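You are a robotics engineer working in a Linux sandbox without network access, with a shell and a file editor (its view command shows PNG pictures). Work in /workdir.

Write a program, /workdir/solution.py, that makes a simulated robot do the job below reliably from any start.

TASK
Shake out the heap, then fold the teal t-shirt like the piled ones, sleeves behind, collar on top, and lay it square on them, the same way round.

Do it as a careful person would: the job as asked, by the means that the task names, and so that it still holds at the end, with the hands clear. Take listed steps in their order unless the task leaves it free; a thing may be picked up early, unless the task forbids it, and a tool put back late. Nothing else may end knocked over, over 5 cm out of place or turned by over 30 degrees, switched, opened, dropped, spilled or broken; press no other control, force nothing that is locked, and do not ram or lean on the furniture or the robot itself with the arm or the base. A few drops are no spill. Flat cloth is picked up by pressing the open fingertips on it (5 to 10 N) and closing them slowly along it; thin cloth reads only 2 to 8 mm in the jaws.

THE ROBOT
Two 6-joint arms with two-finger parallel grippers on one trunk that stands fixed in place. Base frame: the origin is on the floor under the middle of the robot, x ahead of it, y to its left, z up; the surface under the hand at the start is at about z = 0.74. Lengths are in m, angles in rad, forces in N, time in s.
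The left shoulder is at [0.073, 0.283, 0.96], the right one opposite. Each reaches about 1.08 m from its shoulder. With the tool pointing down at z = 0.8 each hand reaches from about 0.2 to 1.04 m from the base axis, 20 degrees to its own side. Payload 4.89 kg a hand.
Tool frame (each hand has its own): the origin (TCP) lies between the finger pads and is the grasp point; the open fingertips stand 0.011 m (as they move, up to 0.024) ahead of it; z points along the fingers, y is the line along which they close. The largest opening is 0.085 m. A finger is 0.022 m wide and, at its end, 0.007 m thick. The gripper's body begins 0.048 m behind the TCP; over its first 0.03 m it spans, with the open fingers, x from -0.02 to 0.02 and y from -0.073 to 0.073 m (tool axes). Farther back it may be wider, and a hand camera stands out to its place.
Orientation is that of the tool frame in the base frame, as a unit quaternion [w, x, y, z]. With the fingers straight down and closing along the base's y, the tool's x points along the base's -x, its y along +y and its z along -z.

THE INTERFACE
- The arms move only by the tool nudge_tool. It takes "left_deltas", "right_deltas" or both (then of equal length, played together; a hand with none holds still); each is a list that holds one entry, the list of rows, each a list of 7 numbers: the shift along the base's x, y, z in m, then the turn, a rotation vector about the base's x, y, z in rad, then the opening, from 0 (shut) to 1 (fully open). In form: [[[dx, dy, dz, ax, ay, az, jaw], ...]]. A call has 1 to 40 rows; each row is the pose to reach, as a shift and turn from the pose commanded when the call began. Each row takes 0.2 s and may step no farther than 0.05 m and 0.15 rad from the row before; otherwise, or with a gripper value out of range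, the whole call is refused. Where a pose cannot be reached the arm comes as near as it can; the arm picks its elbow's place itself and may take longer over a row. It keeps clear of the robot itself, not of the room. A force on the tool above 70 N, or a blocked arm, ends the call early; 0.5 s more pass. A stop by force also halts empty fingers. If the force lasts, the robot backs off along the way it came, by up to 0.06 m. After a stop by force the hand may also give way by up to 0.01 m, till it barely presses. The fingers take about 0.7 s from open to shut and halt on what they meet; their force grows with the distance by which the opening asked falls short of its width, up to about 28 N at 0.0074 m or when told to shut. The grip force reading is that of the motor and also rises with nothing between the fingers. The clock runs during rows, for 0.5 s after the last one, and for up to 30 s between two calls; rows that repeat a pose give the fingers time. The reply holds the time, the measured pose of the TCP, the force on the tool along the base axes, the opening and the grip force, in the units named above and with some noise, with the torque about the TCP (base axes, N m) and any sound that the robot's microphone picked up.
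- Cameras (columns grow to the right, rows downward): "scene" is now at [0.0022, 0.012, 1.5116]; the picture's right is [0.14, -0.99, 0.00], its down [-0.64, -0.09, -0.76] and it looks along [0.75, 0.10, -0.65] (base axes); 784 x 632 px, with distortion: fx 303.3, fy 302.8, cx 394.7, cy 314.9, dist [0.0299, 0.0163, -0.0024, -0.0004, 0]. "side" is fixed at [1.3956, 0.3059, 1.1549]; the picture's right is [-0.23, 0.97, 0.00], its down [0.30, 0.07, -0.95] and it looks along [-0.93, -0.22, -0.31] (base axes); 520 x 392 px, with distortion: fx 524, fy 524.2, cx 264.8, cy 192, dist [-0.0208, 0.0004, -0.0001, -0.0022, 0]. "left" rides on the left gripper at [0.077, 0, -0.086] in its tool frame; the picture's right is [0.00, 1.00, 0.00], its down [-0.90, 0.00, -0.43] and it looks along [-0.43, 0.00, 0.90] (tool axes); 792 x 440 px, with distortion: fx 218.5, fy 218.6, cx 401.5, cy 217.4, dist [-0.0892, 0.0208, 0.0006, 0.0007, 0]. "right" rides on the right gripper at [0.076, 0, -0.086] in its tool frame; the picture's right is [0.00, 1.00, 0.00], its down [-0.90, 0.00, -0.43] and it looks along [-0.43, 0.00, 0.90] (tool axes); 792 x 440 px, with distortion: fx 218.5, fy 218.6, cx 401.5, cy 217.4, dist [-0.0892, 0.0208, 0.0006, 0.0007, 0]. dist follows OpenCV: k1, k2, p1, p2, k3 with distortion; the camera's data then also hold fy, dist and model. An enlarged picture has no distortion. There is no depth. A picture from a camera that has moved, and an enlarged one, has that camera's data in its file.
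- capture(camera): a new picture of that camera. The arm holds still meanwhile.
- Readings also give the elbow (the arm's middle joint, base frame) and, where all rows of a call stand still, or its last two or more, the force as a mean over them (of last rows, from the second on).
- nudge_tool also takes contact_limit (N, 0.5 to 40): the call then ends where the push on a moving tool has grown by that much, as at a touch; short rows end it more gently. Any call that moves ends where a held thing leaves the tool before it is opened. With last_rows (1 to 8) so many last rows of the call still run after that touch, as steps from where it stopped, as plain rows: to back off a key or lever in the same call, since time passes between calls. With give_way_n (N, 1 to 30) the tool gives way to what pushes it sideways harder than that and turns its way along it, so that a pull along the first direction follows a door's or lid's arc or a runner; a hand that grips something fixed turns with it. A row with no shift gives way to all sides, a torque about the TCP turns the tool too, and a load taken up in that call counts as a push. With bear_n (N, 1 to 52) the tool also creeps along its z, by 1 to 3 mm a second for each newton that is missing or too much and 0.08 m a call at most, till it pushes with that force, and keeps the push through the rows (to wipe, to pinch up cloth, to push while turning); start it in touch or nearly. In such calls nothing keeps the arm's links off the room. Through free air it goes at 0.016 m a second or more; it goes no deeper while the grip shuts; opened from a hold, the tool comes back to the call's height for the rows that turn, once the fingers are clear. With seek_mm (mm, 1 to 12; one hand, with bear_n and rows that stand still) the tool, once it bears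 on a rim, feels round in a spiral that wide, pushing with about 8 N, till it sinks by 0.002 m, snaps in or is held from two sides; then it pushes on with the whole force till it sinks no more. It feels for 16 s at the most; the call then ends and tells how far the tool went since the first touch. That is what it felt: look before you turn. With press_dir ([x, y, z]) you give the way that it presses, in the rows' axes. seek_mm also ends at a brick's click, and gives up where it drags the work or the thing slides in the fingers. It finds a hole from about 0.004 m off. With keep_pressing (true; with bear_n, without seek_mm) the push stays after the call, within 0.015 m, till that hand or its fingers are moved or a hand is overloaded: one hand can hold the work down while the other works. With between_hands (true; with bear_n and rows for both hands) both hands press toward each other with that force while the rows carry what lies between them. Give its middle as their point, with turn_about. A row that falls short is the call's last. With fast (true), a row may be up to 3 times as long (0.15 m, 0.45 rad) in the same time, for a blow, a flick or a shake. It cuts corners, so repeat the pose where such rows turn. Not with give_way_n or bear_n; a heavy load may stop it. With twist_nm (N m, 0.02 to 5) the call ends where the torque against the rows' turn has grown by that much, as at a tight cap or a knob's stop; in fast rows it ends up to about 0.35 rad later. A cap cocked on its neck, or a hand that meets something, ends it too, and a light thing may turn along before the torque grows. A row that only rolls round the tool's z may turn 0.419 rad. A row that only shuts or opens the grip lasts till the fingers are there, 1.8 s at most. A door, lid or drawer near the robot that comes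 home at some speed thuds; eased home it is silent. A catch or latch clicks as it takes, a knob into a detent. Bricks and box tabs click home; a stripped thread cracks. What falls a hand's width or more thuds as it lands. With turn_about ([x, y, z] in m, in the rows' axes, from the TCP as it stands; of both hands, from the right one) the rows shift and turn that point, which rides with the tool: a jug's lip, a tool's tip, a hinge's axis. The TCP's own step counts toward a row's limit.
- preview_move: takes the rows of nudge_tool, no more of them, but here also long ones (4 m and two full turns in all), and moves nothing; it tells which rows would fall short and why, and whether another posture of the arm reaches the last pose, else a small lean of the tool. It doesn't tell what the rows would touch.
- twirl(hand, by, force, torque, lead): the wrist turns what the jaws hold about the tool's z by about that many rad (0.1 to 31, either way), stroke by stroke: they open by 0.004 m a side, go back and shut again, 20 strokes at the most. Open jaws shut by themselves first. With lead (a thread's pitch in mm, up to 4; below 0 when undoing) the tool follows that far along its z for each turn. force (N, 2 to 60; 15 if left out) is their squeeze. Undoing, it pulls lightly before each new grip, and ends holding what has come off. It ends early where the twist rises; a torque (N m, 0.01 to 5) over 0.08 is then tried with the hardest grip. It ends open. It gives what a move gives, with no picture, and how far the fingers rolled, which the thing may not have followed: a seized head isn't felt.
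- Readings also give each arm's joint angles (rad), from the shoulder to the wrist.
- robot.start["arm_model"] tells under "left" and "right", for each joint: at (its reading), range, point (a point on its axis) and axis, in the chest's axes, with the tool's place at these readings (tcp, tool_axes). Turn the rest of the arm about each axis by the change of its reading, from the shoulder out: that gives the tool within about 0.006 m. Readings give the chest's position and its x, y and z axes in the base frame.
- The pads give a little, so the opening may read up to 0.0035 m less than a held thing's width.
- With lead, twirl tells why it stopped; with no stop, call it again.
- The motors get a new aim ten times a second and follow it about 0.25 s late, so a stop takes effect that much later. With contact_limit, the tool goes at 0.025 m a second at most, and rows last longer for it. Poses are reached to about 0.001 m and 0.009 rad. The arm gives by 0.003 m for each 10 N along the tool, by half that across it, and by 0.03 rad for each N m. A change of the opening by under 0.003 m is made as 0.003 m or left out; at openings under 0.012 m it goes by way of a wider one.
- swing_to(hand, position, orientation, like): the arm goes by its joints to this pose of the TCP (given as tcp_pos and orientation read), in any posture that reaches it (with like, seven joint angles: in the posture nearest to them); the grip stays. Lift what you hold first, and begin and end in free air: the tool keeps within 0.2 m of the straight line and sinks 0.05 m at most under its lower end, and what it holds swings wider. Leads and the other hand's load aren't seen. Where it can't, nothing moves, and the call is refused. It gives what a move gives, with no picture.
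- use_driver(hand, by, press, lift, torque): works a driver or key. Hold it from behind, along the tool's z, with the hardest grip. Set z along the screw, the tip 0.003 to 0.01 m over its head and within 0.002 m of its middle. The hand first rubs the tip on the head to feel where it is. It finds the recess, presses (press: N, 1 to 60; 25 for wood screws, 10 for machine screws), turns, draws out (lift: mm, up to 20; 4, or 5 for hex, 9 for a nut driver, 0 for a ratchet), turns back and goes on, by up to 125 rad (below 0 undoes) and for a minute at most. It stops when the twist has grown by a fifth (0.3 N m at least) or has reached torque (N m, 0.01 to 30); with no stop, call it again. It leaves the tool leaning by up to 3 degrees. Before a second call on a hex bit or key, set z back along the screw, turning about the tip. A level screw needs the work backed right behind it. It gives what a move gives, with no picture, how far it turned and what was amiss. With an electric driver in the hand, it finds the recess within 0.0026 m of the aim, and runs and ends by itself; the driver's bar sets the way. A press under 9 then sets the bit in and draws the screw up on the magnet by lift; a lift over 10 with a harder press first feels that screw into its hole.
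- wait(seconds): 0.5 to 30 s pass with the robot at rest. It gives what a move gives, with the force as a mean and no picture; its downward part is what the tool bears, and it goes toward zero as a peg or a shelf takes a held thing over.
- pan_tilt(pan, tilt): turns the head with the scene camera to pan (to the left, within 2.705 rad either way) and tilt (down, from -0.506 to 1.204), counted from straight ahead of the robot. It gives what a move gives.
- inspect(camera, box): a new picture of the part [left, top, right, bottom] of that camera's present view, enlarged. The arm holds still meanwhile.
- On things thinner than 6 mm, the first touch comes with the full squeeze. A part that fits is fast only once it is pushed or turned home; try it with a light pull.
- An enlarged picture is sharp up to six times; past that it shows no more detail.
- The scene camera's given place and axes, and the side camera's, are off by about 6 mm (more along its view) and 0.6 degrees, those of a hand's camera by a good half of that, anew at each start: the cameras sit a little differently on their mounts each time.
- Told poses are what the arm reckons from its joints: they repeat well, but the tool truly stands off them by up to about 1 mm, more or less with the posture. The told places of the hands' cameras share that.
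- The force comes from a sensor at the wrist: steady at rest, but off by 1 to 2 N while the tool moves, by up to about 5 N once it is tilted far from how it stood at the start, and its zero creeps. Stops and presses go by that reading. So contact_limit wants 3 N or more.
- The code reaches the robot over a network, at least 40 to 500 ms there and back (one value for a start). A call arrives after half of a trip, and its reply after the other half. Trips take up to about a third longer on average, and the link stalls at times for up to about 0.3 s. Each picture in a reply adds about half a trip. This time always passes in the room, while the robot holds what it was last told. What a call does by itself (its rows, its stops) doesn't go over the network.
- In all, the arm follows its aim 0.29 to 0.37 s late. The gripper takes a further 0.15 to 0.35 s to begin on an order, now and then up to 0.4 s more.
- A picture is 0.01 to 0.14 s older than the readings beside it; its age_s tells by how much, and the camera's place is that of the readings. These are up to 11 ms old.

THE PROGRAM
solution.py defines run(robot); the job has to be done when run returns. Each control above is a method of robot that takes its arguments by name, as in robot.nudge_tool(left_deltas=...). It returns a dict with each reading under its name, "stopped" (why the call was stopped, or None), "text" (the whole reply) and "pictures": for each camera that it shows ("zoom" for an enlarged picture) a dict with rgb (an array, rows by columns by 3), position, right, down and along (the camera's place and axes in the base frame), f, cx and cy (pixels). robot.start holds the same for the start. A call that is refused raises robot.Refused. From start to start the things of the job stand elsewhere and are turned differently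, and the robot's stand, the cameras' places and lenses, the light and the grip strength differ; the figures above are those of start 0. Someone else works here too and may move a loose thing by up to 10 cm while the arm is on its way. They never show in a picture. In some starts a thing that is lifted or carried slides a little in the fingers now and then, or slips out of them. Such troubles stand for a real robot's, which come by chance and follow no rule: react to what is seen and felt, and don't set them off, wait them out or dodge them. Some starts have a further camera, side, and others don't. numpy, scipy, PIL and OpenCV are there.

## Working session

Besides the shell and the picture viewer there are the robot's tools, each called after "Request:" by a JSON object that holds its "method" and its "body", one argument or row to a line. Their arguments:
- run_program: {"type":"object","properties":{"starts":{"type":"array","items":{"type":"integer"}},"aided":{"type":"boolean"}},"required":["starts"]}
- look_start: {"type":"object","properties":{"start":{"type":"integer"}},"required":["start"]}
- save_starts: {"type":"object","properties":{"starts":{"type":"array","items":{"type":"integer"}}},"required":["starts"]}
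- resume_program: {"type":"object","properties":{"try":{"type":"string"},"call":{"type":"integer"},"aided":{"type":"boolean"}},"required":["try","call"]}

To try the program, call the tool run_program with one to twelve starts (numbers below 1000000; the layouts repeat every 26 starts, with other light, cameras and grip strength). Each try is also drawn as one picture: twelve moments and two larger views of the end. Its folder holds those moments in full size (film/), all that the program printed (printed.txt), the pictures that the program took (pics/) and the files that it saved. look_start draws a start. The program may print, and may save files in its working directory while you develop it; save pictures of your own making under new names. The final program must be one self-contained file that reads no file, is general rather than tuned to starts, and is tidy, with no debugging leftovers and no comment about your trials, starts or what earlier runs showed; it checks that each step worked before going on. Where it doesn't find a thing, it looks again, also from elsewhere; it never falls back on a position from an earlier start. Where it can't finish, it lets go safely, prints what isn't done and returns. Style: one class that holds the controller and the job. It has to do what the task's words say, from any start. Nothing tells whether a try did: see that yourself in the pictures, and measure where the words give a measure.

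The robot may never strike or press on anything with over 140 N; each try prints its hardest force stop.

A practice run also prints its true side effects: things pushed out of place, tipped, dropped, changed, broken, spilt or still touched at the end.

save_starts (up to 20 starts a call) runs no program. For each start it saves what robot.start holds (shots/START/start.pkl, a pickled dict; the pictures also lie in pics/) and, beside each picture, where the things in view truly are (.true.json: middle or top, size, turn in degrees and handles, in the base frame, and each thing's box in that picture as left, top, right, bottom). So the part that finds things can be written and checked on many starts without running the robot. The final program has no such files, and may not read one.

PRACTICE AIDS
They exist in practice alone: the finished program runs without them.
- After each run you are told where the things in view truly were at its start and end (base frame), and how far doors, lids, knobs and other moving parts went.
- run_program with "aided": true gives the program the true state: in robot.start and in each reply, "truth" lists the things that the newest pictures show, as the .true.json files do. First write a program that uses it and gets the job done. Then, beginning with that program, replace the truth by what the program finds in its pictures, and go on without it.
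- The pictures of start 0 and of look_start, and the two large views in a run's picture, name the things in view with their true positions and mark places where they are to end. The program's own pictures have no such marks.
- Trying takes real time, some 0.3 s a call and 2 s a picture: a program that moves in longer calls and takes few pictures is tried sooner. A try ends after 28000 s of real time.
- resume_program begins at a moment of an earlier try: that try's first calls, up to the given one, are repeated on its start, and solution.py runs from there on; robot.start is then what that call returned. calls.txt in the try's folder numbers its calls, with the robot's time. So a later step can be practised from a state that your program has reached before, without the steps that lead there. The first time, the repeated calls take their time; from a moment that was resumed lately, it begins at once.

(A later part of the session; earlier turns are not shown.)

```bash
cd /workdir; sed -n 1,470p dev/core.py
```

```text
"""Shakes out a heaped t-shirt, folds it like the piled ones and lays it on them."""

import re
from contextlib import suppress
from itertools import combinations, islice

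import cv2
import numpy as np
from scipy import ndimage, optimize
from scipy.spatial.distance import cdist
from scipy.spatial.transform import Rotation

HANDS = ("left", "right")
OTHER = {"left": "right", "right": "left"}
SIDE = {"left": 1, "right": -1}
UP = np.array([0.0, 0.0, 1.0])
DOWN = Rotation.from_quat([0, 1, 0, 0])

# The map of the table: size of a cell, place of the first cell, number of cells along x and y.
CELL = 0.0025
ORIGIN = np.array([0.1, -1.1])
GRID = (540, 900)

# The flat t-shirt, from the middle of its neck: x to the side, y toward the collar.
SLEEVE = np.array([0.272, -0.108])
HEM = np.array([0.172, -0.45])
HALF_OUTLINE = np.array([(0, 0), (0.04, 0.002), (0.055, 0.012), (0.072, -0.003), (0.15, -0.032), SLEEVE,
                         (0.222, -0.19), (0.175, -0.175), HEM, (0, HEM[1])])
OUTLINE = np.vstack([HALF_OUTLINE, HALF_OUTLINE[-2:0:-1] * [-1, 1]])
BODY = OUTLINE.clip([-HEM[0], -1], [HEM[0], 1])
PRINT = np.array([0.0, -0.165])
MIDDLE = np.array([0.0, -0.2])

SPLAY = 0.35  # how far two hands that work close together lean apart
CORNER_JAW = 0.35  # narrow enough to pinch up only the top layer
FOLD_JAW = 0.6  # wide enough to pinch up all layers
FIRM = 0.00095  # cloth that reads thinner in the jaws is caught by too little
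FLING = 0.29  # the stroke that swings hanging cloth ahead

# Where the shirt is held and folded, from its middle line or its collar.
SLEEVE_ROOTS = (0.18, 0.15, 0.21)
HEM_GRIP = HEM + [-0.016, 0.016]
STRIP_WIDTHS = np.array([0.186, 0.2])  # at the shoulders and at the hem; the shoulders spread when the strip hangs
HALF_STRIP = STRIP_WIDTHS.mean() / 2
FOLD_GRIPS = np.array([(0.099, -0.03), (0.1, -0.435)])
HALF_SPANS = (0.057, 0.065, 0.074)  # wider only if the arms need it, for the side folds then open more easily
TOP_HALF = 0.255

# Laying the shirt over its far side.
ROLL = 0.003  # cloth that the roll of the fold takes up
OVERRUN = 0.04  # how far the hands go past that fold
SLANT = 0.02  # how much farther at one end than at the other, as the sleeve lands first
PULL = 0.01  # the last pull, which takes out the slack

PILE_RIM = np.array([0.013, 0.008])  # the rounded edges of a folded shirt beyond its flat top, ends and sides
TIME_ALLOWED = 600.0


def unit(v):
    v = np.asarray(v, float)
    return v / max(norm(v), 1e-9)


def heading(a):
    return np.array([np.cos(a), np.sin(a)])


def angle_of(v):
    return np.arctan2(v[1], v[0])


def across(v):
    return np.array([-v[1], v[0]])


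def axes_at(a):
    return np.array([heading(a), across(heading(a))])


def wrap(a, period=2 * np.pi):
    return (a + period / 2) % period - period / 2


def norm(v):
    return np.sqrt(np.square(v).sum(-1))


class ShirtFolder:
    """A pose is [x, y, z, yaw, lean x, lean y, jaw]; the lean is the fingers' tilt from straight down."""

    def __init__(self, robot):
        self.robot = robot
        self.state = robot.start
        self.table_z = 0.74
        self.jaw = {h: 1.0 for h in HANDS}
        self.arms = {h: self.read_arm(h) for h in HANDS}
        self.cells = np.stack(np.meshgrid(*map(np.arange, GRID), indexing="ij"), -1) * CELL + ORIGIN
        self.pattern = self.signed_distance(self.fill(OUTLINE + self.cells[GRID[0] // 2, GRID[1] // 2]))
        self.pictures = {}
        self.troubles = (RuntimeError, ValueError, IndexError, robot.Refused)
        self.chance = np.random.default_rng(0)
        self.pile = None
        self.known_sites = {}
        self.stage = "heap"
        self.crease = None
        self.grabs = 0
        self.restarts = 0
        self.spreads = 0
        self.strips = 0
        self.packets = 0

    # ------------------------------------------------------------------ the arms

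    def read_arm(self, hand):
        model = self.state["arm_model"][hand]
        point = np.array(model["point"])
        normal = np.array(model["axis"][1])

        def span(a, b):
            d = point[b] - point[a]
            return norm(d - normal * (d @ normal))

        return dict(base=point[0] + self.state["chest position"], upper=span(1, 3), fore=span(3, 4),
                    offset=(point[5] - point[0]) @ normal, wrist=abs((point[6] - point[5]) @ model["axis"][5]),
                    tool=abs((model["tcp"] - point[5]) @ model["axis"][6]))

    @staticmethod
    def rotation(pose):
        return Rotation.from_rotvec([pose[5], -pose[4], 0]) * Rotation.from_rotvec([0, 0, pose[3]]) * DOWN

    def bearing(self, hand, xy):
        """The direction in which the arm points when its hand is over xy."""
        arm = self.arms[hand]
        d = np.asarray(xy)[:2] - arm["base"][:2]
        return angle_of(d) - np.arcsin(arm["offset"] / max(norm(d), abs(arm["offset"])))

    def pose(self, hand):
        w, x, y, z = self.state[hand + "_orientation"]
        turn = Rotation.from_quat([x, y, z, w])
        axis = turn.apply(UP)
        lean = unit(axis[:2]) * np.arccos(np.clip(-axis[2], -1, 1))
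        yaw = (Rotation.from_rotvec([lean[1], -lean[0], 0]).inv() * turn * DOWN.inv()).as_rotvec()[2]
        position = np.array(self.state[hand + "_tcp_pos"])
        ahead = self.bearing(hand, position - axis * self.arms[hand]["tool"])
        return np.array([*position, ahead + wrap(yaw - ahead), *lean, self.jaw[hand]])

    def posture(self, hand, pose):
        """The tool's axes at a pose, the normal of the arm's plane, the way of its last link, and its wrist."""
        arm = self.arms[hand]
        cos, sin = heading(pose[3])
        tx, ty, tz = (cv2.Rodrigues(np.array([pose[5], -pose[4], 0]))[0] @ [[-cos, -sin, 0], [-sin, cos, 0], [0, 0, -1]]).T
        flange = pose[:3] - arm["tool"] * tz
        cos, sin = heading(self.bearing(hand, flange))
        normal = np.array([-sin, cos, 0])
        link = unit([-tz[2] * cos, -tz[2] * sin, tz[0] * cos + tz[1] * sin])
        return tx, ty, tz, normal, link, flange - arm["wrist"] * link - arm["offset"] * normal

    def spare(self, hand, pose):
        """The reach to spare at a pose; below 0 if there is none."""
        arm = self.arms[hand]
        tx, ty, tz, normal, link, wrist = self.posture(hand, pose)
        radial = -across(normal)
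        return min(arm["upper"] + arm["fore"] - 0.012 - norm(wrist - arm["base"]), (wrist - arm["base"])[:2] @ radial - 0.12,
                   0.92 - abs(tz @ normal), 2.98 - max(abs(np.arctan2(link @ ty, -link @ tx)), abs(pose[3] - angle_of(radial))))

    def balls(self, hand, pose):
        """Balls that fill the arm's links at a pose."""
        arm = self.arms[hand]
        tx, ty, tz, normal, link, wrist = self.posture(hand, pose)
        tcp, base, upper, fore = pose[:3], arm["base"], arm["upper"], arm["fore"]
        flange, side, radial = tcp - arm["tool"] * tz, arm["offset"] * normal, np.append(-across(normal), 0)
        length = norm(wrist - base)
        bend = np.arccos(np.clip((upper ** 2 + length ** 2 - fore ** 2) / (2 * upper * length), -1, 1))
        rise = np.arctan2((wrist - base)[2], (wrist - base) @ radial) + bend
        elbow = base + upper * (np.cos(rise) * radial + np.sin(rise) * UP)
        spread = (0.03 + 0.025 * pose[6]) * ty
        tips = (0.004 + 0.0425 * pose[6]) * ty
        links = [(base, base + 1.25 * side, 0.07), (base + side, elbow + side, 0.062),
                 (elbow + 1.25 * side, elbow, 0.07), (elbow, wrist, 0.052),
                 (wrist - 0.1 * side, wrist + side, 0.05), (wrist + side - 0.02 * link, flange, 0.05),
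                 (flange - 0.015 * tz, tcp - 0.088 * tz, 0.044),
                 (tcp - 0.08 * tz, tcp + 0.077 * tx - 0.086 * tz, 0.025)]
        for sign in (1, -1):
            links += [(tcp - 0.1 * tz + 0.4 * sign * spread, tcp - 0.05 * tz + sign * spread, 0.024),
                      (tcp - 0.04 * tz + sign * tips, tcp + 0.005 * tz + sign * tips, 0.014)]
        a, b, radius = map(np.array, zip(*links))
        centres = a[:, None] + np.arange(8)[:, None] / 7 * (b - a)[:, None]
        return np.column_stack([centres.reshape(-1, 3), np.repeat(radius, 8)])

    def clearance(self, poses):
        """The gap between the two arms; a hand without a pose is taken where it is."""
        a, b = (self.balls(h, poses[h] if h in poses else self.pose(h)) for h in HANDS)
        return (cdist(a[:, :3], b[:, :3]) - a[:, None, 3] - b[None, :, 3]).min()

    def aim(self, hand, xy, height, yaw=None, lean=(0, 0), jaw=None):
        """A pose at a height over the table, leaning outward by as much more as the arm's reach needs."""
        ahead = self.bearing(hand, xy)
        yaw = ahead if yaw is None else np.clip(yaw, ahead - 2.85, ahead + 2.85)
        outward = unit(xy - self.arms[hand]["base"][:2])
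        jaw = self.jaw[hand] if jaw is None else jaw
        best = None
        for more in np.arange(0, min(1.35, 0.6 + 4 * height) - outward @ lean, 0.05).tolist() or [0]:
            pose = np.array([*xy, self.table_z + height, yaw, *(lean + outward * more), jaw])
            spare = self.spare(hand, pose)
            if spare > 0.005:
                return pose
            if best is None or spare > best[0] + 1e-3:
                best = spare, pose
        return best[1]

    @staticmethod
    def raised(pose, by, jaw=None):
        return np.array([pose[0], pose[1], pose[2] + by, *pose[3:6], pose[6] if jaw is None else jaw])

    # -------------------------------------------------------------------- moving

    def call(self, name, **arguments):
        reply = getattr(self.robot, name)(**arguments)
        if "left_tcp_pos" in reply:
            self.state = reply
        return reply

    def route(self, legs, start=None):
        """Turns legs (goals by hand, speed in m/s, least number of rows) into one pose a row for each hand."""
        here = dict(start or {h: self.pose(h) for h in HANDS if any(h in leg[0] for leg in legs)})
        paths = {h: [] for h in here}
        for goals, speed, *least in legs:
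            steps = {h: goals[h] - here[h] if h in goals else np.zeros(7) for h in here}
            rate = np.clip(speed * 0.56, 0.12, 0.38)
            rows = max(max(norm(d[:3]) / (0.2 * speed), norm(d[3:6]) / rate) for d in steps.values())
            rows = max(int(np.ceil(rows - 1e-6)), 1, *least)
            for h, step in steps.items():
                paths[h] += [here[h] + step * (k + 1) / rows for k in range(rows)]
                here[h] = here[h] + step
        return paths

    def gap_on(self, legs, start=None):
        """The least gap between the arms along the legs."""
        paths = self.route([(leg[0], 0.6) for leg in legs], start)
        return min(self.clearance(dict(zip(paths, poses))) for poses in zip(*paths.values()))

    def transit(self, goals):
        """Legs that take empty hands to their goals; one after the other, or by a wider way, if the arms would meet."""
        ways = [[goals]]
        for hand in goals if len(goals) == 2 else ():
            other = OTHER[hand]
            ways += [[{hand: goals[hand]}, goals], [{other: self.aside(other, goals[hand])}, {hand: goals[hand]}, goals]]
        ways = [[(poses, 0.6, 2) for poses in way] for way in ways]
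        enough = min(0.03, self.clearance(goals) - 0.008)
        return next((way for way in ways if self.gap_on(way) > enough), None) or max(ways, key=self.gap_on)

    def move(self, *legs, **options):
        """Plays the legs; raises RuntimeError if the robot stops them unasked or stays well short of them."""
        if any(leg[1] > 0.22 for leg in legs):
            options["fast"] = True
        paths = {hand: np.array(path) for hand, path in self.route(legs).items()}
        done, count = 0, max(map(len, paths.values()))
        while done < count:
            for hand, path in paths.items():
                start = self.pose(hand)
                rows, turn = [], np.zeros(3)
                for pose in path[done:done + 40]:
                    short = (self.rotation(pose) * self.rotation(start).inv()).as_rotvec()
                    turn = min((short, short - 2 * np.pi * unit(short)), key=lambda t: norm(t - turn))
                    rows.append(np.r_[pose[:3] - start[:3], turn, np.clip(pose[6], 0, 1)].tolist())
                options[hand + "_deltas"] = [rows]
            reply = self.call("nudge_tool", **options)
            cut = re.search(r"row (\d+)", reply["text"]) if reply["stopped"] or "out of reach" in reply["text"] else None
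            done += int(cut[1]) if cut else len(rows)
            self.jaw.update({hand: path[done - 1, 6] for hand, path in paths.items()})
            if reply["stopped"]:
                if "contact_limit" in options:
                    return
                raise RuntimeError(reply["stopped"])
            if cut:
                if max(norm(self.pose(hand)[:3] - path[done - 1, :3]) for hand, path in paths.items()) > 0.04:
                    raise RuntimeError("a hand could not reach its place")
                return self.move(*[({h: p[k] for h, p in paths.items()}, 0.7 if "fast" in options else 0.22) for k in range(done, count)],
                                 **{k: v for k, v in options.items() if "deltas" not in k}) if done < count else None

    # ------------------------------------------------------------------- the map

    @staticmethod
    def to_cell(xy):
        return (np.asarray(xy)[..., :2] - ORIGIN) / CELL

    def sample(self, layer, xy):
        i, j = np.moveaxis(np.round(self.to_cell(xy)).astype(int), -1, 0)
        return layer[i.clip(0, GRID[0] - 1), j.clip(0, GRID[1] - 1)]

    def fill(self, polygon):
        mask = np.zeros(GRID, np.uint8)
        cv2.fillPoly(mask, [np.round(self.to_cell(polygon)[:, ::-1] * 8).astype(np.int32)], 1, shift=3)
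        return mask > 0

    @staticmethod
    def distance_from(mask):
        return cv2.distanceTransform((~mask).astype(np.uint8), cv2.DIST_L2, 5) * CELL

    def signed_distance(self, mask):
        return self.distance_from(mask) - self.distance_from(~mask) + np.where(mask, CELL / 2, -CELL / 2)

    @staticmethod
    def morph(mask, operation, size):
        return cv2.morphologyEx(mask.astype(np.uint8), operation,
                                cv2.getStructuringElement(cv2.MORPH_ELLIPSE, (size, size))) > 0

    @staticmethod
    def blobs(mask, least):
        """The connected parts of a mask that have at least this area, holes filled, the largest first."""
        outlines = cv2.findContours(mask.astype(np.uint8), cv2.RETR_EXTERNAL, cv2.CHAIN_APPROX_NONE)[0]
        return [cv2.drawContours(np.zeros(GRID, np.uint8), [o], -1, 1, -1) > 0
                for o in sorted(outlines, key=cv2.contourArea, reverse=True) if cv2.contourArea(o) * CELL ** 2 >= least]

    @staticmethod
    def rim(mask):
        outlines = cv2.findContours(mask.astype(np.uint8), cv2.RETR_EXTERNAL, cv2.CHAIN_APPROX_NONE)[0]
        return max(outlines, key=len)[:, 0, ::-1] * CELL + ORIGIN

    def hull(self, mask):
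        return self.fill(cv2.convexHull(self.rim(mask).astype(np.float32))[:, 0])

    # -------------------------------------------------------------------- seeing

    @staticmethod
    def project(picture, points):
        d = points - picture["position"]
        depth = d @ picture["along"]
        safe = np.maximum(depth, 0.005)
        x, y = d @ picture["right"] / safe, d @ picture["down"] / safe
        k1, k2, p1, p2, k3 = picture.get("dist", np.zeros(5))
        r2 = np.minimum(x * x + y * y, 5.0)
        gain = 1 + r2 * (k1 + r2 * (k2 + r2 * k3))
        u = x * gain + 2 * p1 * x * y + p2 * (r2 + 2 * x * x)
        v = y * gain + 2 * p2 * x * y + p1 * (r2 + 2 * y * y)
        return picture["f"] * u + picture["cx"], picture.get("fy", picture["f"]) * v + picture["cy"], depth

    def photo(self, camera):
        return self.with_arms(self.call("capture", camera=camera)["pictures"][camera])

    def with_arms(self, picture):
        """Adds to a picture the mask of what the arms hide in it."""
        hidden = np.zeros(picture["rgb"].shape[:2], np.uint8)
        cos, sin = heading(np.linspace(0, 2 * np.pi, 12, endpoint=False))[..., None]
        balls = np.vstack([self.balls(h, self.pose(h)) for h in HANDS])
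        sight = balls[:, :3] - picture["position"]
        a = np.cross(sight, [0.3, 0.5, 0.8])
        b = np.cross(sight, a)
        rings = cos * (a / (norm(a)[:, None] + 1e-9))[:, None] + sin * (b / (norm(b)[:, None] + 1e-9))[:, None]
        spots = np.stack(self.project(picture, balls[:, None, :3] + 1.15 * balls[:, None, 3:] * rings), -1)
        for link, distance in zip(spots.reshape(-1, 8, 12, 3), norm(sight).reshape(-1, 8)):
            for k in range(7 if distance.min() > 0.03 else 0):
                outline = link[k:k + 2].reshape(-1, 3)
                outline = outline[outline[:, 2] > 0.006, :2].clip(-3000, 3000).astype(np.int32)
                if len(outline) > 2:
                    cv2.fillConvexPoly(hidden, cv2.convexHull(outline), 1)
        return dict(picture, hidden=cv2.dilate(hidden, np.ones((7, 7), np.uint8)))

    def from_above(self, picture, z):
        """The picture laid on the level z: its colours in the map's cells, and which cells it shows."""
        nodes = self.cells[::4, ::4] + 1.5 * CELL
        fields = self.project(picture, np.dstack([nodes, np.full(nodes.shape[:2], z)]))
        u, v, depth = (cv2.resize(f.astype(np.float32), GRID[::-1]) for f in fields)
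        colours = cv2.remap(picture["rgb"], u, v, cv2.INTER_LINEAR)
        hidden = cv2.remap(picture["hidden"], u, v, cv2.INTER_NEAREST, borderValue=1)
        return cv2.GaussianBlur(colours.astype(np.float32), (0, 0), 0.7), (hidden == 0) & (depth > 0.02)

    @staticmethod
    def is_teal(colours):
        r, g, b = np.moveaxis(colours + 1, -1, 0)
        return (g > 1.12 * r + 1) & (b > 0.85 * r + 1) & (g > 0.97 * b)

    def chart(self, z):
        """Where the newest pictures show teal cloth on the level z, and where the red band of its print."""
        shown, bare, teal, red = (np.zeros(GRID, bool) for _ in range(4))
        for camera, picture in self.pictures.items():
            colours, seen = self.from_above(picture, z)
            if camera == "scene":
                seen &= ~shown
            cloth = seen & self.is_teal(colours)
            lit = seen & ~cloth & (colours[..., 0] > 35)
            near = lit & (self.distance_from(self.morph(cloth, cv2.MORPH_OPEN, 7)) < 0.1)
            if near.sum() > 200:
                redness = colours[..., 0] / (colours[..., 1] + 1)
                red |= near & (redness > 1.17 * np.median(redness[near]))
            bare |= lit
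            teal |= cloth
            shown |= seen
        return self.morph(self.morph(teal & ~bare, cv2.MORPH_OPEN, 3), cv2.MORPH_CLOSE, 3), red

    def print_in(self, outline, teal, red):
        """The gaps in the teal inside an outline that are the print: enclosed by cloth, or with the red band."""
        gaps, count = ndimage.label(self.morph(outline & ~teal, cv2.MORPH_OPEN, 3))
        inner = self.morph(outline, cv2.MORPH_ERODE, 3)
        labels = np.arange(1, count + 1)
        size, banded, exposed = (ndimage.sum_labels(m, gaps, labels) for m in (gaps > 0, red, ~inner))
        return np.isin(gaps, labels[(size > 30) & ((banded > 12) | (exposed == 0))])

    def lookout(self, hand, spot, height):
        """A pose from which the hand's camera looks down on a spot."""
        base = self.arms[hand]["base"][:2]
        spot = base + unit(spot - base) * max(norm(spot - base), 0.36)
        for back in np.arange(0, 1.0, 0.02):
            xy = spot + unit(base - spot) * back
            lean = unit(spot - xy) * min(0.7, 0.8 * np.arctan2(back, height))
            pose = np.array([*xy, self.table_z + height, self.bearing(hand, xy), *lean, 1.0])
            if self.spare(hand, pose) > 0.01:
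                break
        return pose

    def aside(self, hand, *poses):
        """A pose for an idle hand that keeps it clear of these poses of the other one."""
        for turn in np.arange(-0.2, 1.3, 0.15):
            pose = self.lookout(hand, self.arms[hand]["base"][:2] + 0.55 * heading(SIDE[hand] * turn), 0.4)
            if min(self.clearance({hand: pose, OTHER[hand]: p}) for p in poses) > 0.12:
                break
        return pose

    def look(self, spot, hands=HANDS, apart=0.15, height=0.4):
        """Brings the free hands over a spot and takes pictures with their cameras and the head's."""
        side = across(unit(spot))
        for more in np.arange(0, 0.5, 0.03):
            poses = {h: self.lookout(h, spot + side * SIDE[h] * (apart + more), height) for h in hands}
            if self.clearance(poses) > 0.05:
                break
        self.move(*self.transit(poses))
        self.pictures = {camera: self.photo(camera) for camera in (*hands, "scene")}

    # ----------------------------------------------------------- table and pile

    def find_table(self, picture, things):
        """Grows a rectangle from the things on the table out to where the wood ends; maps the free wood."""
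        colours, seen = self.from_above(picture, self.table_z)
        gap = self.distance_from(things)
        seen &= gap > 0.015
        tone = np.log(cv2.GaussianBlur(colours, (0, 0), 0.8) + 8)
        wood = np.median(tone[seen & (gap < 0.1)], axis=0)
        grey = tone.mean(-1)
        tint = np.abs(tone[..., 0] - tone[..., 1] - wood[0] + wood[1])
        near = self.morph(seen & (gap < 0.3), cv2.MORPH_ERODE, 7) & (np.abs(cv2.blur(grey, (9, 9)) - wood.mean()) < 0.4)
        slope = (cv2.Sobel(grey, cv2.CV_32F, 0, 1) + 1j * cv2.Sobel(grey, cv2.CV_32F, 1, 0))[near]
        axes = axes_at(np.angle(np.sum(np.minimum(np.abs(slope), 0.5) ** 2 * np.exp(4j * np.angle(slope)))) / 4)
        middle = self.cells[things].mean(0) @ axes.T
        limits = np.array([middle - 0.15, middle + 0.15]).T
        other = (tint > 0.1) | (np.abs(grey - wood.mean()) > 0.55)
        for axis, end in [(0, 0), (0, 1), (1, 0), (1, 1)] * 3:
            out = middle[axis] + (2 * end - 1) * np.arange(0.0, 1.3, 0.005)
            along = np.linspace(limits[1 - axis, 0] + 0.02, limits[1 - axis, 1] - 0.02, 60)
            spots = out[:, None, None] * axes[axis] + along[None, :, None] * axes[1 - axis]
            inside = ((self.to_cell(spots) >= 0) & (self.to_cell(spots) < GRID)).all(-1)
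            known = self.sample(seen, spots) & inside
            known = known[4:] & known[:-4]
            level = self.sample(grey, spots)
            change = (np.abs(level[4:] - level[:-4]) > 0.13) | self.sample(other, spots)[4:]
            edge = ((change & known).sum(1) > 0.6 * known.sum(1)) & (known.sum(1) >= 8)
            edge = ndimage.minimum_filter1d(edge, 3, origin=-1) | ~inside[4:].any(1)
            limits[axis, end] = out[np.argmax(edge) + 3] if edge.any() else out[-1]
        local = self.cells @ axes.T
        self.table = np.minimum(local - limits[:, 0], limits[:, 1] - local).min(-1)
        self.clutter = self.morph(seen & (gap > 0.06) & (self.table > 0.02) & (tint > 0.2), cv2.MORPH_OPEN, 7)

    def box_of(self, mask, motif):
        """The rectangle round a folded shirt: its middle, width, length and the direction of its collar."""
        (y, x), _, degrees = cv2.minAreaRect((self.rim(mask)[:, ::-1] * 1000).astype(np.float32))
        mark = self.cells[motif].mean(0)
        away = np.array([x, y]) / 1000 - mark
        turn = angle_of(away) + wrap(-np.radians(degrees) - angle_of(away), np.pi / 2)
        local = self.cells[mask] @ axes_at(turn).T
        low, high = np.percentile(local, [2, 98], axis=0)
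        length, width = (high - low) / 0.96
```

```bash
cd /workdir; sed -n 470,920p dev/core.py
```

```text
        length, width = (high - low) / 0.96
        return dict(middle=(low + high) / 2 @ axes_at(turn), width=width, length=length, turn=turn, mark=mark,
                    filled=mask.sum() * CELL ** 2 / (width * length))

    def find_pile(self, z, near=None, within=True):
        """The well-filled teal rectangle with a print on it, on the level z."""
        teal, red = self.chart(z)
        boxes = []
        for blob in self.blobs(teal & within, 0.02):
            hull = self.hull(blob)
            motif = self.print_in(self.morph(hull, cv2.MORPH_ERODE, 5), teal, red)
            if motif.sum() * CELL ** 2 > 0.002:
                boxes.append(self.box_of(blob | motif | self.morph(motif, cv2.MORPH_DILATE, 7) & hull, motif))
        boxes = [b for b in boxes if b["filled"] > 0.88 and 0.75 < b["width"] / b["length"] < 1.15 and b["length"] < 0.33
                 and (near is None or norm(b["middle"] - near) < 0.16)]
        return dict(max(boxes, key=lambda b: b["filled"]), z=z) if boxes else None

    def level_of(self, middle, low, high):
        """The height at which the two hands' cameras agree best on the print near a place."""
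        window = norm(self.cells - middle) < 0.12

        def mismatch(z):
            views = [self.from_above(self.pictures[h], z) for h in HANDS]
            both = window & views[0][1] & views[1][1]
            return -np.corrcoef(*(colours[both, 0] for colours, _ in views))[0, 1] if both.sum() > 500 else 1.0

        return optimize.minimize_scalar(mismatch, bounds=(low, high), method="bounded", options=dict(xatol=0.001)).x

    def feel_top(self, xy, guess):
        """The height of the pile, by a light touch."""
        hand = min(HANDS, key=lambda h: norm(xy - self.arms[h]["base"][:2]))
        above = self.aim(hand, xy, guess - self.table_z + 0.05, jaw=0.0)
        self.move(*self.transit({hand: self.raised(above, 0.1), OTHER[hand]: self.aside(OTHER[hand], above)}), ({hand: above}, 0.3))
        self.move(({hand: self.raised(above, -0.05)}, 0.012), contact_limit=3.0)
        top = self.pose(hand)[2] - 0.023
        self.move(({hand: self.raised(above, 0.12)}, 0.5))
        return top

    def outline_of(self, box, margin=0.0):
        corners = np.array([[1, 1], [1, -1], [-1, -1], [-1, 1]]) * (np.array([box["length"], box["width"]]) / 2 + margin)
        return box["middle"] + corners @ axes_at(box["turn"])

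    def set_pile(self, pile):
        if self.pile is None or norm(pile["middle"] - self.pile["middle"]) > 0.01:
            self.known_sites = {}
        self.pile = pile
        self.off_pile = self.signed_distance(self.fill(self.outline_of(pile)))
        self.room = np.minimum(np.minimum(self.table, self.off_pile), self.distance_from(self.clutter) - 0.05)

    def measure_pile(self, near, top=None):
        """Looks closely at the pile; feels for its height if that is not known."""
        for apart in (0.13, 0.2, 0.28):
            self.look(near, apart=apart, height=0.17 + apart)
            top = top or self.feel_top(near, self.level_of(near, self.table_z + 0.01, self.table_z + 0.12))
            pile = self.find_pile(top - 0.01, near)
            if pile:
                return self.set_pile(dict(pile, top=top))
            touched = self.pile and self.find_pile(top - 0.01, near, self.off_pile < 0.01)
            if touched and norm(touched["mark"] - self.pile["mark"]) < 0.012:
                return None
        raise RuntimeError("the pile is not in sight")

    def track_pile(self):
        """Follows the pile if the newest pictures show that it was moved."""
        pile = self.find_pile(self.pile["top"] - 0.01, self.pile["middle"])
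        if pile and norm(pile["middle"] - self.pile["middle"]) > 0.03:
            self.set_pile(dict(self.pile, middle=pile["middle"], turn=pile["turn"], mark=pile["mark"]))

    def teal_things(self, picture, near, within):
        colours, seen = self.from_above(picture, self.table_z)
        teal = self.is_teal(colours) & seen & (norm(self.cells - near) < within)
        return np.any([np.zeros(GRID, bool), *self.blobs(teal, 0.006)[:2]], axis=0)

    def survey(self):
        """Finds the table, the pile and the heap, turning the head and looking again if need be."""
        for pan in (None, 0.0, -0.6, 0.6):
            if pan is not None:
                self.call("pan_tilt", pan=pan, tilt=0.8)
            things = self.teal_things(self.photo("scene"), (0, 0), 1.3)
            if not things.any():
                continue
            self.spot = self.cells[things].mean(0)
            self.look(self.spot, apart=0.2 if pan is None else 0.12 + 0.3 * abs(pan))
            things |= self.teal_things(self.pictures["scene"], self.spot, 0.45)
            pile = self.find_pile(self.table_z + 0.035)
            if pile:
                self.find_table(self.pictures["scene"], things)
                self.measure_pile(pile["middle"])
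                heap = things & (self.off_pile > 0.05)
                if heap.any():
                    self.spot = self.cells[heap].mean(0)
                return
        raise RuntimeError("the pile is not in sight")

    # ----------------------------------------------------------------- the shirt

    def find_shirt(self):
        """The shirt on the table and its print, from the newest pictures."""
        teal, red = self.chart(self.table_z + 0.004)
        teal &= (self.table > 0.004) & (self.off_pile > 0.015) & ~self.clutter
        parts = self.blobs(self.morph(teal, cv2.MORPH_CLOSE, 25), 0.006)
        if not parts:
            return None
        motif = self.print_in(parts[0], teal, red)
        mask = self.blobs(self.morph(parts[0] & teal | motif, cv2.MORPH_CLOSE, 5), 0)[0]
        self.spot = self.cells[mask].mean(0)
        return mask, motif & mask

    def locate(self):
        """Looks for the shirt where it should be, then over the rest of the table."""
        for spot in (self.spot, *(0.65 * heading(a) for a in (0.0, 0.6, -0.6))):
            self.look(spot)
            self.track_pile()
            shirt = self.find_shirt()
            if shirt and norm(self.spot - spot) > 0.15:
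                self.look(self.spot)
                shirt = self.find_shirt()
            if shirt:
                return shirt
        return None

    def off_pattern(self, local):
        """How far points, given in the shirt's own axes, lie outside its flat outline."""
        at = np.moveaxis(local / CELL + np.array(GRID) // 2, -1, 0)
        return ndimage.map_coordinates(self.pattern, at, order=1, mode="nearest")

    def fit(self, mask, motif):
        """Lays the flat outline over the shirt so that it covers it and explains most of its rim."""
        def some(points, count):
            return points[np.linspace(0, len(points) - 1, min(count, len(points))).astype(int)]

        printed = motif.sum() * CELL ** 2 > 0.0006
        rim, body = some(self.rim(mask), 120), some(self.cells[mask], 60)
        marks = some(self.cells[motif], 20 * printed)
        points = np.vstack([rim, body, marks])

        def misfit(places, blur):
            places = np.atleast_2d(places)
            d = points - places[:, None, :2]
            cos, sin = heading(places[:, 2:])
            local = np.stack([d[..., 0] * cos + d[..., 1] * sin, d[..., 1] * cos - d[..., 0] * sin], -1) + MIDDLE
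            off = self.off_pattern(local[:, :len(rim) + len(body)])
            cost = np.clip(off / 0.03, 0, 1).mean(1) - np.exp(-0.5 * (off[:, :len(rim)] / blur) ** 2).mean(1)
            if printed:
                cost += 0.3 * np.clip(norm(local[:, -len(marks):] - PRINT) / 0.06 - 1, 0, 1).mean(1)
            return cost

        shifts = np.arange(-0.12, 0.121, 0.03)
        places = np.stack(np.meshgrid(shifts, shifts, np.arange(0, 2 * np.pi, np.pi / 18)), -1).reshape(-1, 3)
        places[:, :2] += body.mean(0)
        steps = np.vstack([np.zeros(3), np.diag([0.015, 0.015, 0.08])])

        def refine(place, blur):
            return optimize.minimize(lambda p: misfit(p, blur)[0], place, method="Nelder-Mead",
                                     options=dict(initial_simplex=place + steps, xatol=1e-3, fatol=1e-3))

        best = min((refine(p, 0.012) for p in places[np.argsort(misfit(places, 0.022))[:8]]), key=lambda r: r.fun)
        best = refine(best.x, 0.007)
        axes = axes_at(best.x[2])
        origin = best.x[:2] - MIDDLE @ axes
        from_chest = (self.cells[motif] - origin) @ axes.T - PRINT
        on_chest = from_chest[norm(from_chest) < 0.085]
        off = self.off_pattern((rim - origin) @ axes.T)
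        return dict(origin=origin, axes=axes, explained=(np.abs(off) < 0.015).mean(), outside=(off > 0.025).mean(),
                    open=mask[self.fill(origin + OUTLINE @ axes)].mean(), body=mask[self.fill(origin + BODY @ axes)].mean(),
                    front=len(on_chest) * CELL ** 2 > 0.0005,
                    print_aside=on_chest[:, 0].mean() if len(on_chest) * CELL ** 2 > 0.0066 else None)

    def corner_grip(self, mask, corner, depth=0.022):
        """Where to pinch the cloth at a point of its rim, and the direction in which to close the fingers."""
        points = self.cells[mask]
        inward = unit(points[norm(points - corner) < 0.06].mean(0) - corner)
        return corner + depth * inward, angle_of(inward) + np.pi / 2

    def edge_grip(self, mask, fit, x, top):
        """A grip just inside the shirt's top or bottom edge, at x from its middle, if that edge lies where it should."""
        outward = 1 if top else -1
        edge = np.interp(abs(x), *HALF_OUTLINE[:6].T) if top else HEM[1]
        steps = np.arange(-0.07, 0.05, 0.001)
        line = fit["origin"] + np.c_[np.full(len(steps), x), edge + outward * steps] @ fit["axes"]
        end = np.argmin(self.sample(mask, line))
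        if abs(steps[end]) > 0.025:
            return None
        return line[end - 17], angle_of(fit["axes"][0]), np.array([x if fit["front"] else -x, edge - outward * 0.015])

    def cloth_share(self, mask, xy, radius):
        i, j = np.round(self.to_cell(xy)).astype(int)
        window = np.s_[max(i - 25, 0):i + 26, max(j - 25, 0):j + 26]
        return mask[window][norm(self.cells[window] - xy) < radius].mean()

    def likeness(self, rim, fit, point, found, radius):
        """How much of the flat shirt's edge round one of its points is matched by the rim round where it was found."""
        edge = self.rim(self.fill(fit["origin"] + OUTLINE @ fit["axes"])) - (fit["origin"] + point @ fit["axes"])
        return (norm(edge[norm(edge) < radius][:, None] + found - rim).min(1) < 0.012).mean()

    def free_corners(self, mask, fit, within):
        """The sleeve tips and hem corners that stand out of the rim, with their likeness to the flat shirt's."""
        rim = self.rim(mask)
        found = {}
        for kind, place, outward in (("sleeve", SLEEVE, (1, 0.1)), ("hem", HEM, (0.7, -0.7))):
            for side in (1, -1):
                expected = fit["origin"] + place * [side, 1] @ fit["axes"]
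                near = rim[norm(rim - expected) < within + 0.02]
                if len(near):
                    corner = near[np.argmax(near @ (np.multiply(outward, [side, 1]) @ fit["axes"]))]
                    if norm(corner - expected) < within and self.cloth_share(mask, corner, 0.04) < 0.42:
                        found[kind, side] = corner, self.likeness(rim, fit, place * [side, 1], corner, 0.1)
        return found

    def off_crease(self, xy):
        """How far a point is from the line along which the hands last held the shirt; a fold may run there."""
        if self.crease is None:
            return 0.15
        return abs((xy - self.crease[0]) @ across(unit(self.crease[1] - self.crease[0])))

    def as_strip(self, mask, motif):
        """The measures of the shirt if it lies print up with both sides folded under."""
        if motif.sum() * CELL ** 2 < 0.003:
            return None
        along = np.linalg.eigh(np.cov(self.cells[mask].T))[1][:, 1]
        mark = self.cells[motif].mean(0)
        along *= np.sign((mark - self.cells[mask].mean(0)) @ along)
        axes = np.array([along, across(along)])
        local = (self.rim(mask) - mark) @ axes.T
        hem, collar = np.percentile(local[:, 0], [3, 99])
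        if not (0.36 < collar - hem < 0.52 and 0.1 < collar < 0.23):
            return None
        edges, ragged = {}, {}
        for side in (1, -1):
            edge = local[(local[:, 1] * side > 0.03) & (local[:, 0] > hem + 0.025) & (local[:, 0] < collar - 0.055)]
            if len(edge) < 50:
                return None
            edges[side] = np.polyfit(*edge.T, 1)
            ragged[side] = np.abs(edge[:, 1] - np.polyval(edges[side], edge[:, 0])).max()
        widths = np.polyval(edges[1] - edges[-1], [collar - 0.04, hem + 0.02])
        if widths.mean() > 0.29:
            return None
        return dict(mark=mark, axes=axes, collar=collar, hem=hem, edges=edges, widths=widths, ragged=ragged,
                    offset=-np.polyval(edges[1] + edges[-1], 0) / 2)

    def on_pile(self, strip):
        """How the shirt lies on the pile; None if it does not lie there with its print up.

        Along and across the pile: the shift of its middle, and how far it juts over each of the two edges.
        """
        pile, axes = self.pile, axes_at(self.pile["turn"])
        self.look(pile["middle"], apart=0.13, height=0.3)
        stacks = [b for b in self.blobs(self.morph(self.chart(pile["top"] + 0.008)[0], cv2.MORPH_OPEN, 5), 0.01)
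                  if (b & (self.off_pile < 0)).any()]
        if not stacks:
            return None
        motif = self.print_in(self.morph(self.hull(stacks[0]), cv2.MORPH_ERODE, 5), *self.chart(pile["top"] + 0.02))
        if motif.sum() * CELL ** 2 < 0.004:
            return None
        rim, body = ((p - pile["middle"]) @ axes.T for p in (self.rim(stacks[0]), self.cells[stacks[0]]))
        ends = np.array([rim.max(0), -rim.min(0)])
        low, high = np.percentile(body, [2, 98], axis=0)
        marks = (self.cells[motif] - pile["middle"]) @ axes.T
        mark = marks.mean(0)
        neck = 3 * marks[marks[:, 0] > mark[0] + 0.025, 1].mean() - 2 * mark[1]
        return dict(shift=mark + [strip["collar"] - TOP_HALF / 2, -strip["offset"]],
                    jut=ends - np.array([pile["length"], pile["width"]]) / 2 - PILE_RIM,
                    sticking_out=(ends - np.array([high, -low]) - 0.02 * (high - low)).max(),
                    aside=np.array([mark[1], neck]) - (low[1] + high[1]) / 2, fold=low[0] - 0.004,
                    neck=np.array([mark[0] + strip["collar"], neck]))

    # ------------------------------------------------------------------ pinching

    def pinch_pose(self, hand, xy, closing, jaw, slack, level=0.0, turn=0.0, lean=(0, 0)):
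        """The cost and pose for both fingertips on the cloth round xy, closing about along a direction."""
        ahead = self.bearing(hand, xy)
        options = [(np.inf, None)]
        for twist in sorted(np.linspace(-slack, slack, 2 * int(slack / 0.15) + 1), key=abs):
            yaw = ahead - turn / 2 + wrap(closing + twist - np.pi / 2 - ahead + turn / 2, np.pi)
            fingers = xy + np.outer([-1, 0, 1], across(heading(yaw))) * 0.055 * jaw
            if level < 0.02 and self.sample(self.off_pile, fingers).min() < 0.025:
                continue
            outward = heading(yaw) * np.sign(np.cos(yaw - ahead))
            for tilt in np.arange(outward @ lean, min(0.56, options[-1][0] - 0.3 * abs(twist)), 0.05):
                height = level + (0.024 - 0.013 * jaw ** 2.4) * np.cos(tilt) + 0.011 * abs(np.sin(tilt))
                pose = np.array([*(xy - outward * 0.012 * tilt), self.table_z + height, yaw, *(outward * tilt), jaw])
                if min(self.spare(hand, self.raised(pose, by)) for by in (0, 0.07)) > 0:
                    options.append((0.3 * abs(twist) + tilt, pose))
                    break
        return options[-1]

    def pinch(self, poses):
        """Presses the open fingertips on the cloth and closes them slowly along it; an empty other hand makes way."""
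        def at(height):
            return {h: self.raised(p, height) for h, p in poses.items()}

        idle = {h: self.aside(h, *poses.values()) for h in HANDS if h not in poses and not self.holds(h)}
        self.move(*self.transit({**at(0.08), **idle}), (at(0.02), 0.3), (at(0.003), 0.1))
        here = {h: self.pose(h) for h in poses}
        rows = int(2 + 7 * max(p[6] for p in poses.values()))
        legs = [(here, 0.1, 2)]
        for k in range(1, rows + 3):
            sway, share = 0.001 * (k % 2), max(0, 1 - k / rows)
            legs.append(({h: np.r_[p[:2] + sway * heading(p[3]), p[2:6], p[6] * share] for h, p in here.items()}, 0.1))
        self.move(*legs, bear_n=7.0)

    def rim_pose(self, hand, mask, place, level=0.0, depth=0.022, jaw=CORNER_JAW):
        return self.pinch_pose(hand, *self.corner_grip(mask, place, depth), jaw, 1.5, level)[1]

    def pinch_rim(self, hand, mask, place, level=0.0):
        """Pinches the cloth just inside its rim; if it is missed, again farther in and with wider jaws.

        Every second new beginning pinches farther in at once, where the fingers meet the top layer alone.
        """
        first = 0.042 if self.restarts and self.restarts % 2 == 0 else 0.022
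        for depth, jaw in ((first, CORNER_JAW), (0.034, 0.5), (0.046, 0.7)):
            pose = self.rim_pose(hand, mask, place, level, depth, jaw)
            if pose is not None:
                self.pinch({hand: pose})
                if self.holds(hand, FIRM):
                    return
        self.check_grip([hand])

    def holds(self, hand, least=0.0007):
        return self.jaw[hand] < 0.01 and self.state[hand + "_grip_width"] > least

    def check_grip(self, hands):
        for hand in hands:
            if not self.holds(hand):
                raise RuntimeError(f"the {hand} hand holds no cloth")

    def release(self, poses, jaw):
        """Legs that open the hands and draw them back along the fingers and up."""
        opened = {h: self.raised(p, 0.004 + 0.04 * jaw * np.sin(norm(p[4:6])), jaw) for h, p in poses.items()}
        eased = {h: self.raised(p, 0.004) for h, p in opened.items()}
        back = {h: p - np.r_[0.05 * self.rotation(p).apply(UP), 0, 0, 0, 0] for h, p in eased.items()}
        return [(opened, 0.1, 2), (eased, 0.1, 2), (back, 0.25), ({h: self.raised(p, 0.07) for h, p in back.items()}, 0.5)]

    def put_down(self, legs, spot):
        """Plays legs that end with the cloth lying round a spot, checks that it came along, and lets go."""
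        self.move(*legs)
        self.check_grip(HANDS)
        self.spot, self.crease = spot, [pose[:2] for pose in legs[-1][0].values()]
        self.move(*self.release(legs[-1][0], 0.4))

    def carry(self, poses, legs, spot):
        self.pinch(poses)
        self.check_grip(HANDS)
        self.put_down(legs, spot)

    def let_go(self):
        """Lowers what the hands hold, opens them and takes them out of the way, as far as each of these goes."""
        for hand in HANDS:
            pose = self.pose(hand)
            with suppress(*self.troubles):
                if self.holds(hand) and pose[2] > self.table_z + 0.12:
                    self.move(({hand: self.aim(hand, pose[:2], 0.11, pose[3])}, 0.3))
        for hand in HANDS:
            pose = self.pose(hand)
            with suppress(*self.troubles):
                self.move(({hand: self.raised(pose, 0.004, 0.7)}, 0.1, 4),
                          ({hand: self.aim(hand, pose[:2], max(0.2, pose[2] - self.table_z), pose[3], jaw=0.7)}, 0.3))
        for hand in HANDS:
            home = self.lookout(hand, self.arms[hand]["base"][:2] + [0.5, 0], 0.35)
            with suppress(*self.troubles):
                self.call("swing_to", hand=hand, position=home[:3].tolist(),
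                          orientation=np.roll(self.rotation(home).as_quat(), 1).tolist(),
                          like=list(self.robot.start[hand + "_joint angles"]))

    # ------------------------------------------------------------------ carrying

    def sites(self, cloth, reaches, holds=(), over=(), favoured=0.0, widest=60):
        """Places and directions, with their least margins; first those with most room for the cloth and reach for the hands.

        All points are given ahead and to the left of that place: the cloth's outline; each hand's points with
        the reach allowed, first the one where it comes down; holds that are to follow, each a reach and pairs
        of grips (left, right) of which one will do; and points that must be well over the table.
        """
        edges = zip(np.asarray(cloth), np.roll(cloth, 1, 0))
        cloth = np.vstack([np.linspace(a, b, 1 + int(norm(b - a) / 0.04), endpoint=False) for a, b in edges])
        cloth = np.vstack([cloth, (cloth[::4] + cloth.mean(0)) / 2, cloth.mean(0)])
        places = self.cells[60:400:6, 80:820:6].reshape(-1, 2)
        places = places[(self.sample(self.room, places) > -0.02) & (norm(places) < 1.05), None]

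        def margins(hand, points, allowed):
            spots = places + points
            radius = norm(spots - self.arms[hand]["base"][:2])
            return np.hstack([allowed - radius, radius - 0.32, spots[..., 0] - 0.3])

        found = []
        for turn in np.radians(np.arange(-widest, widest + 1, 10)):
            axes = axes_at(turn)
            room, reach = [self.sample(self.room, places + cloth @ axes)], []
            room += [self.sample(self.table, places + np.asarray(point) @ axes) - 0.12 for point in over]
            for hand, points in reaches.items():
                points = np.asarray(points)
                room.append(self.sample(self.off_pile, places + points[0, :2] @ axes) - 0.04)
                reach.append(margins(hand, points[:, :2] @ axes, points[:, 2]))
            askew = 0.015 * abs(turn - favoured)
            for allowed, pairs in holds:
                askew += 0.015 * wrap(angle_of(across(pairs[0][0] - pairs[0][1])) + turn, np.pi) ** 2
                best = np.full(len(places), -1.0)
                for pair in pairs @ axes:
                    if unit(pair[0] - pair[1])[1] > -0.25:
                        best = np.maximum(best, np.hstack([margins(h, p, allowed) for h, p in zip(HANDS, pair)]).min(1))
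                reach.append(best[:, None])
            room, reach = np.hstack(room), np.hstack(reach)
            least = np.minimum(room.min(1), reach.min(1))
            score = least.clip(None, 0.07) + 0.1 * room.clip(None, 0.15).mean(1) + 0.3 * reach.clip(None, 0.2).mean(1) - askew
            for _ in range(5):
                k = score.argmax()
                found.append((score[k], places[k, 0], turn, least[k]))
                score[norm(places[:, 0] - places[k, 0]) < 0.04] = -np.inf
        return [site[1:] for site in sorted(found, key=lambda site: -site[0])[:50]]

    def plan_hold(self, grips, jaw, slack=0.0, level=0.0, line=None, gap=0.01):
        """The ways for both hands to pinch two grips (place, closing direction, point of the shirt), with their costs."""
        options = []
        for order in (grips, grips[::-1]):
            grip = dict(zip(HANDS, order))
            between = grip["left"][0] - grip["right"][0]
            held = {h: np.asarray(grip[h][2]) for h in HANDS}
            start = wrap(angle_of(between) - np.pi / 2)
            end = line(held) - np.pi / 2 if line else 0.0
            if max(abs(start), abs(end)) > 1.9:
                continue
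            splay = SPLAY * (norm(between) < 0.25) * unit(between)
            swivel = {h: self.bearing(h, self.pile["middle"]) - self.bearing(h, grip[h][0]) if line else 0.0 for h in HANDS}
            found = {h: self.pinch_pose(h, *grip[h][:2], jaw, slack, level, end - start - swivel[h], -SIDE[h] * splay) for h in HANDS}
            cost = sum(f[0] for f in found.values()) + abs(start) + abs(end) + 0.7 * (self.as_held(held, MIDDLE)[0] < 0)
            poses = {h: f[1] for h, f in found.items()}
            if np.isfinite(cost):
                clearance = min(self.clearance({h: self.raised(p, by) for h, p in poses.items()}) for by in (0, 0.08))
                if clearance > gap:
                    options.append((cost - 20 * min(clearance, 0.05), poses, held))
        return options

    @staticmethod
    def cheapest(options):
        return min(options, key=lambda o: o[0])[1:] if options else None

    @staticmethod
    def as_held(held, points):
        """Points of the shirt, print up, as ahead of and left of the middle between the hands that hold it."""
        left = unit(held["left"] - held["right"])
        return (np.asarray(points) - (held["left"] + held["right"]) / 2) @ np.array([-across(left), left]).T

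    def hang_of(self, held):
        """Whether a shirt held by one side comes to lie ahead of the hands (1) or behind them, and the hand at its collar."""
        return np.sign(self.as_held(held, MIDDLE)[0]), max(HANDS, key=lambda h: held[h][1])

    def take_both(self, poses):
        """Notes how the two hands hold the cloth: their span, and their yaws from the line between them."""
        left, right = poses["left"], poses["right"]
        line = np.pi / 2 + wrap(angle_of(left - right) - np.pi / 2)
        self.span = norm((left - right)[:2])
```

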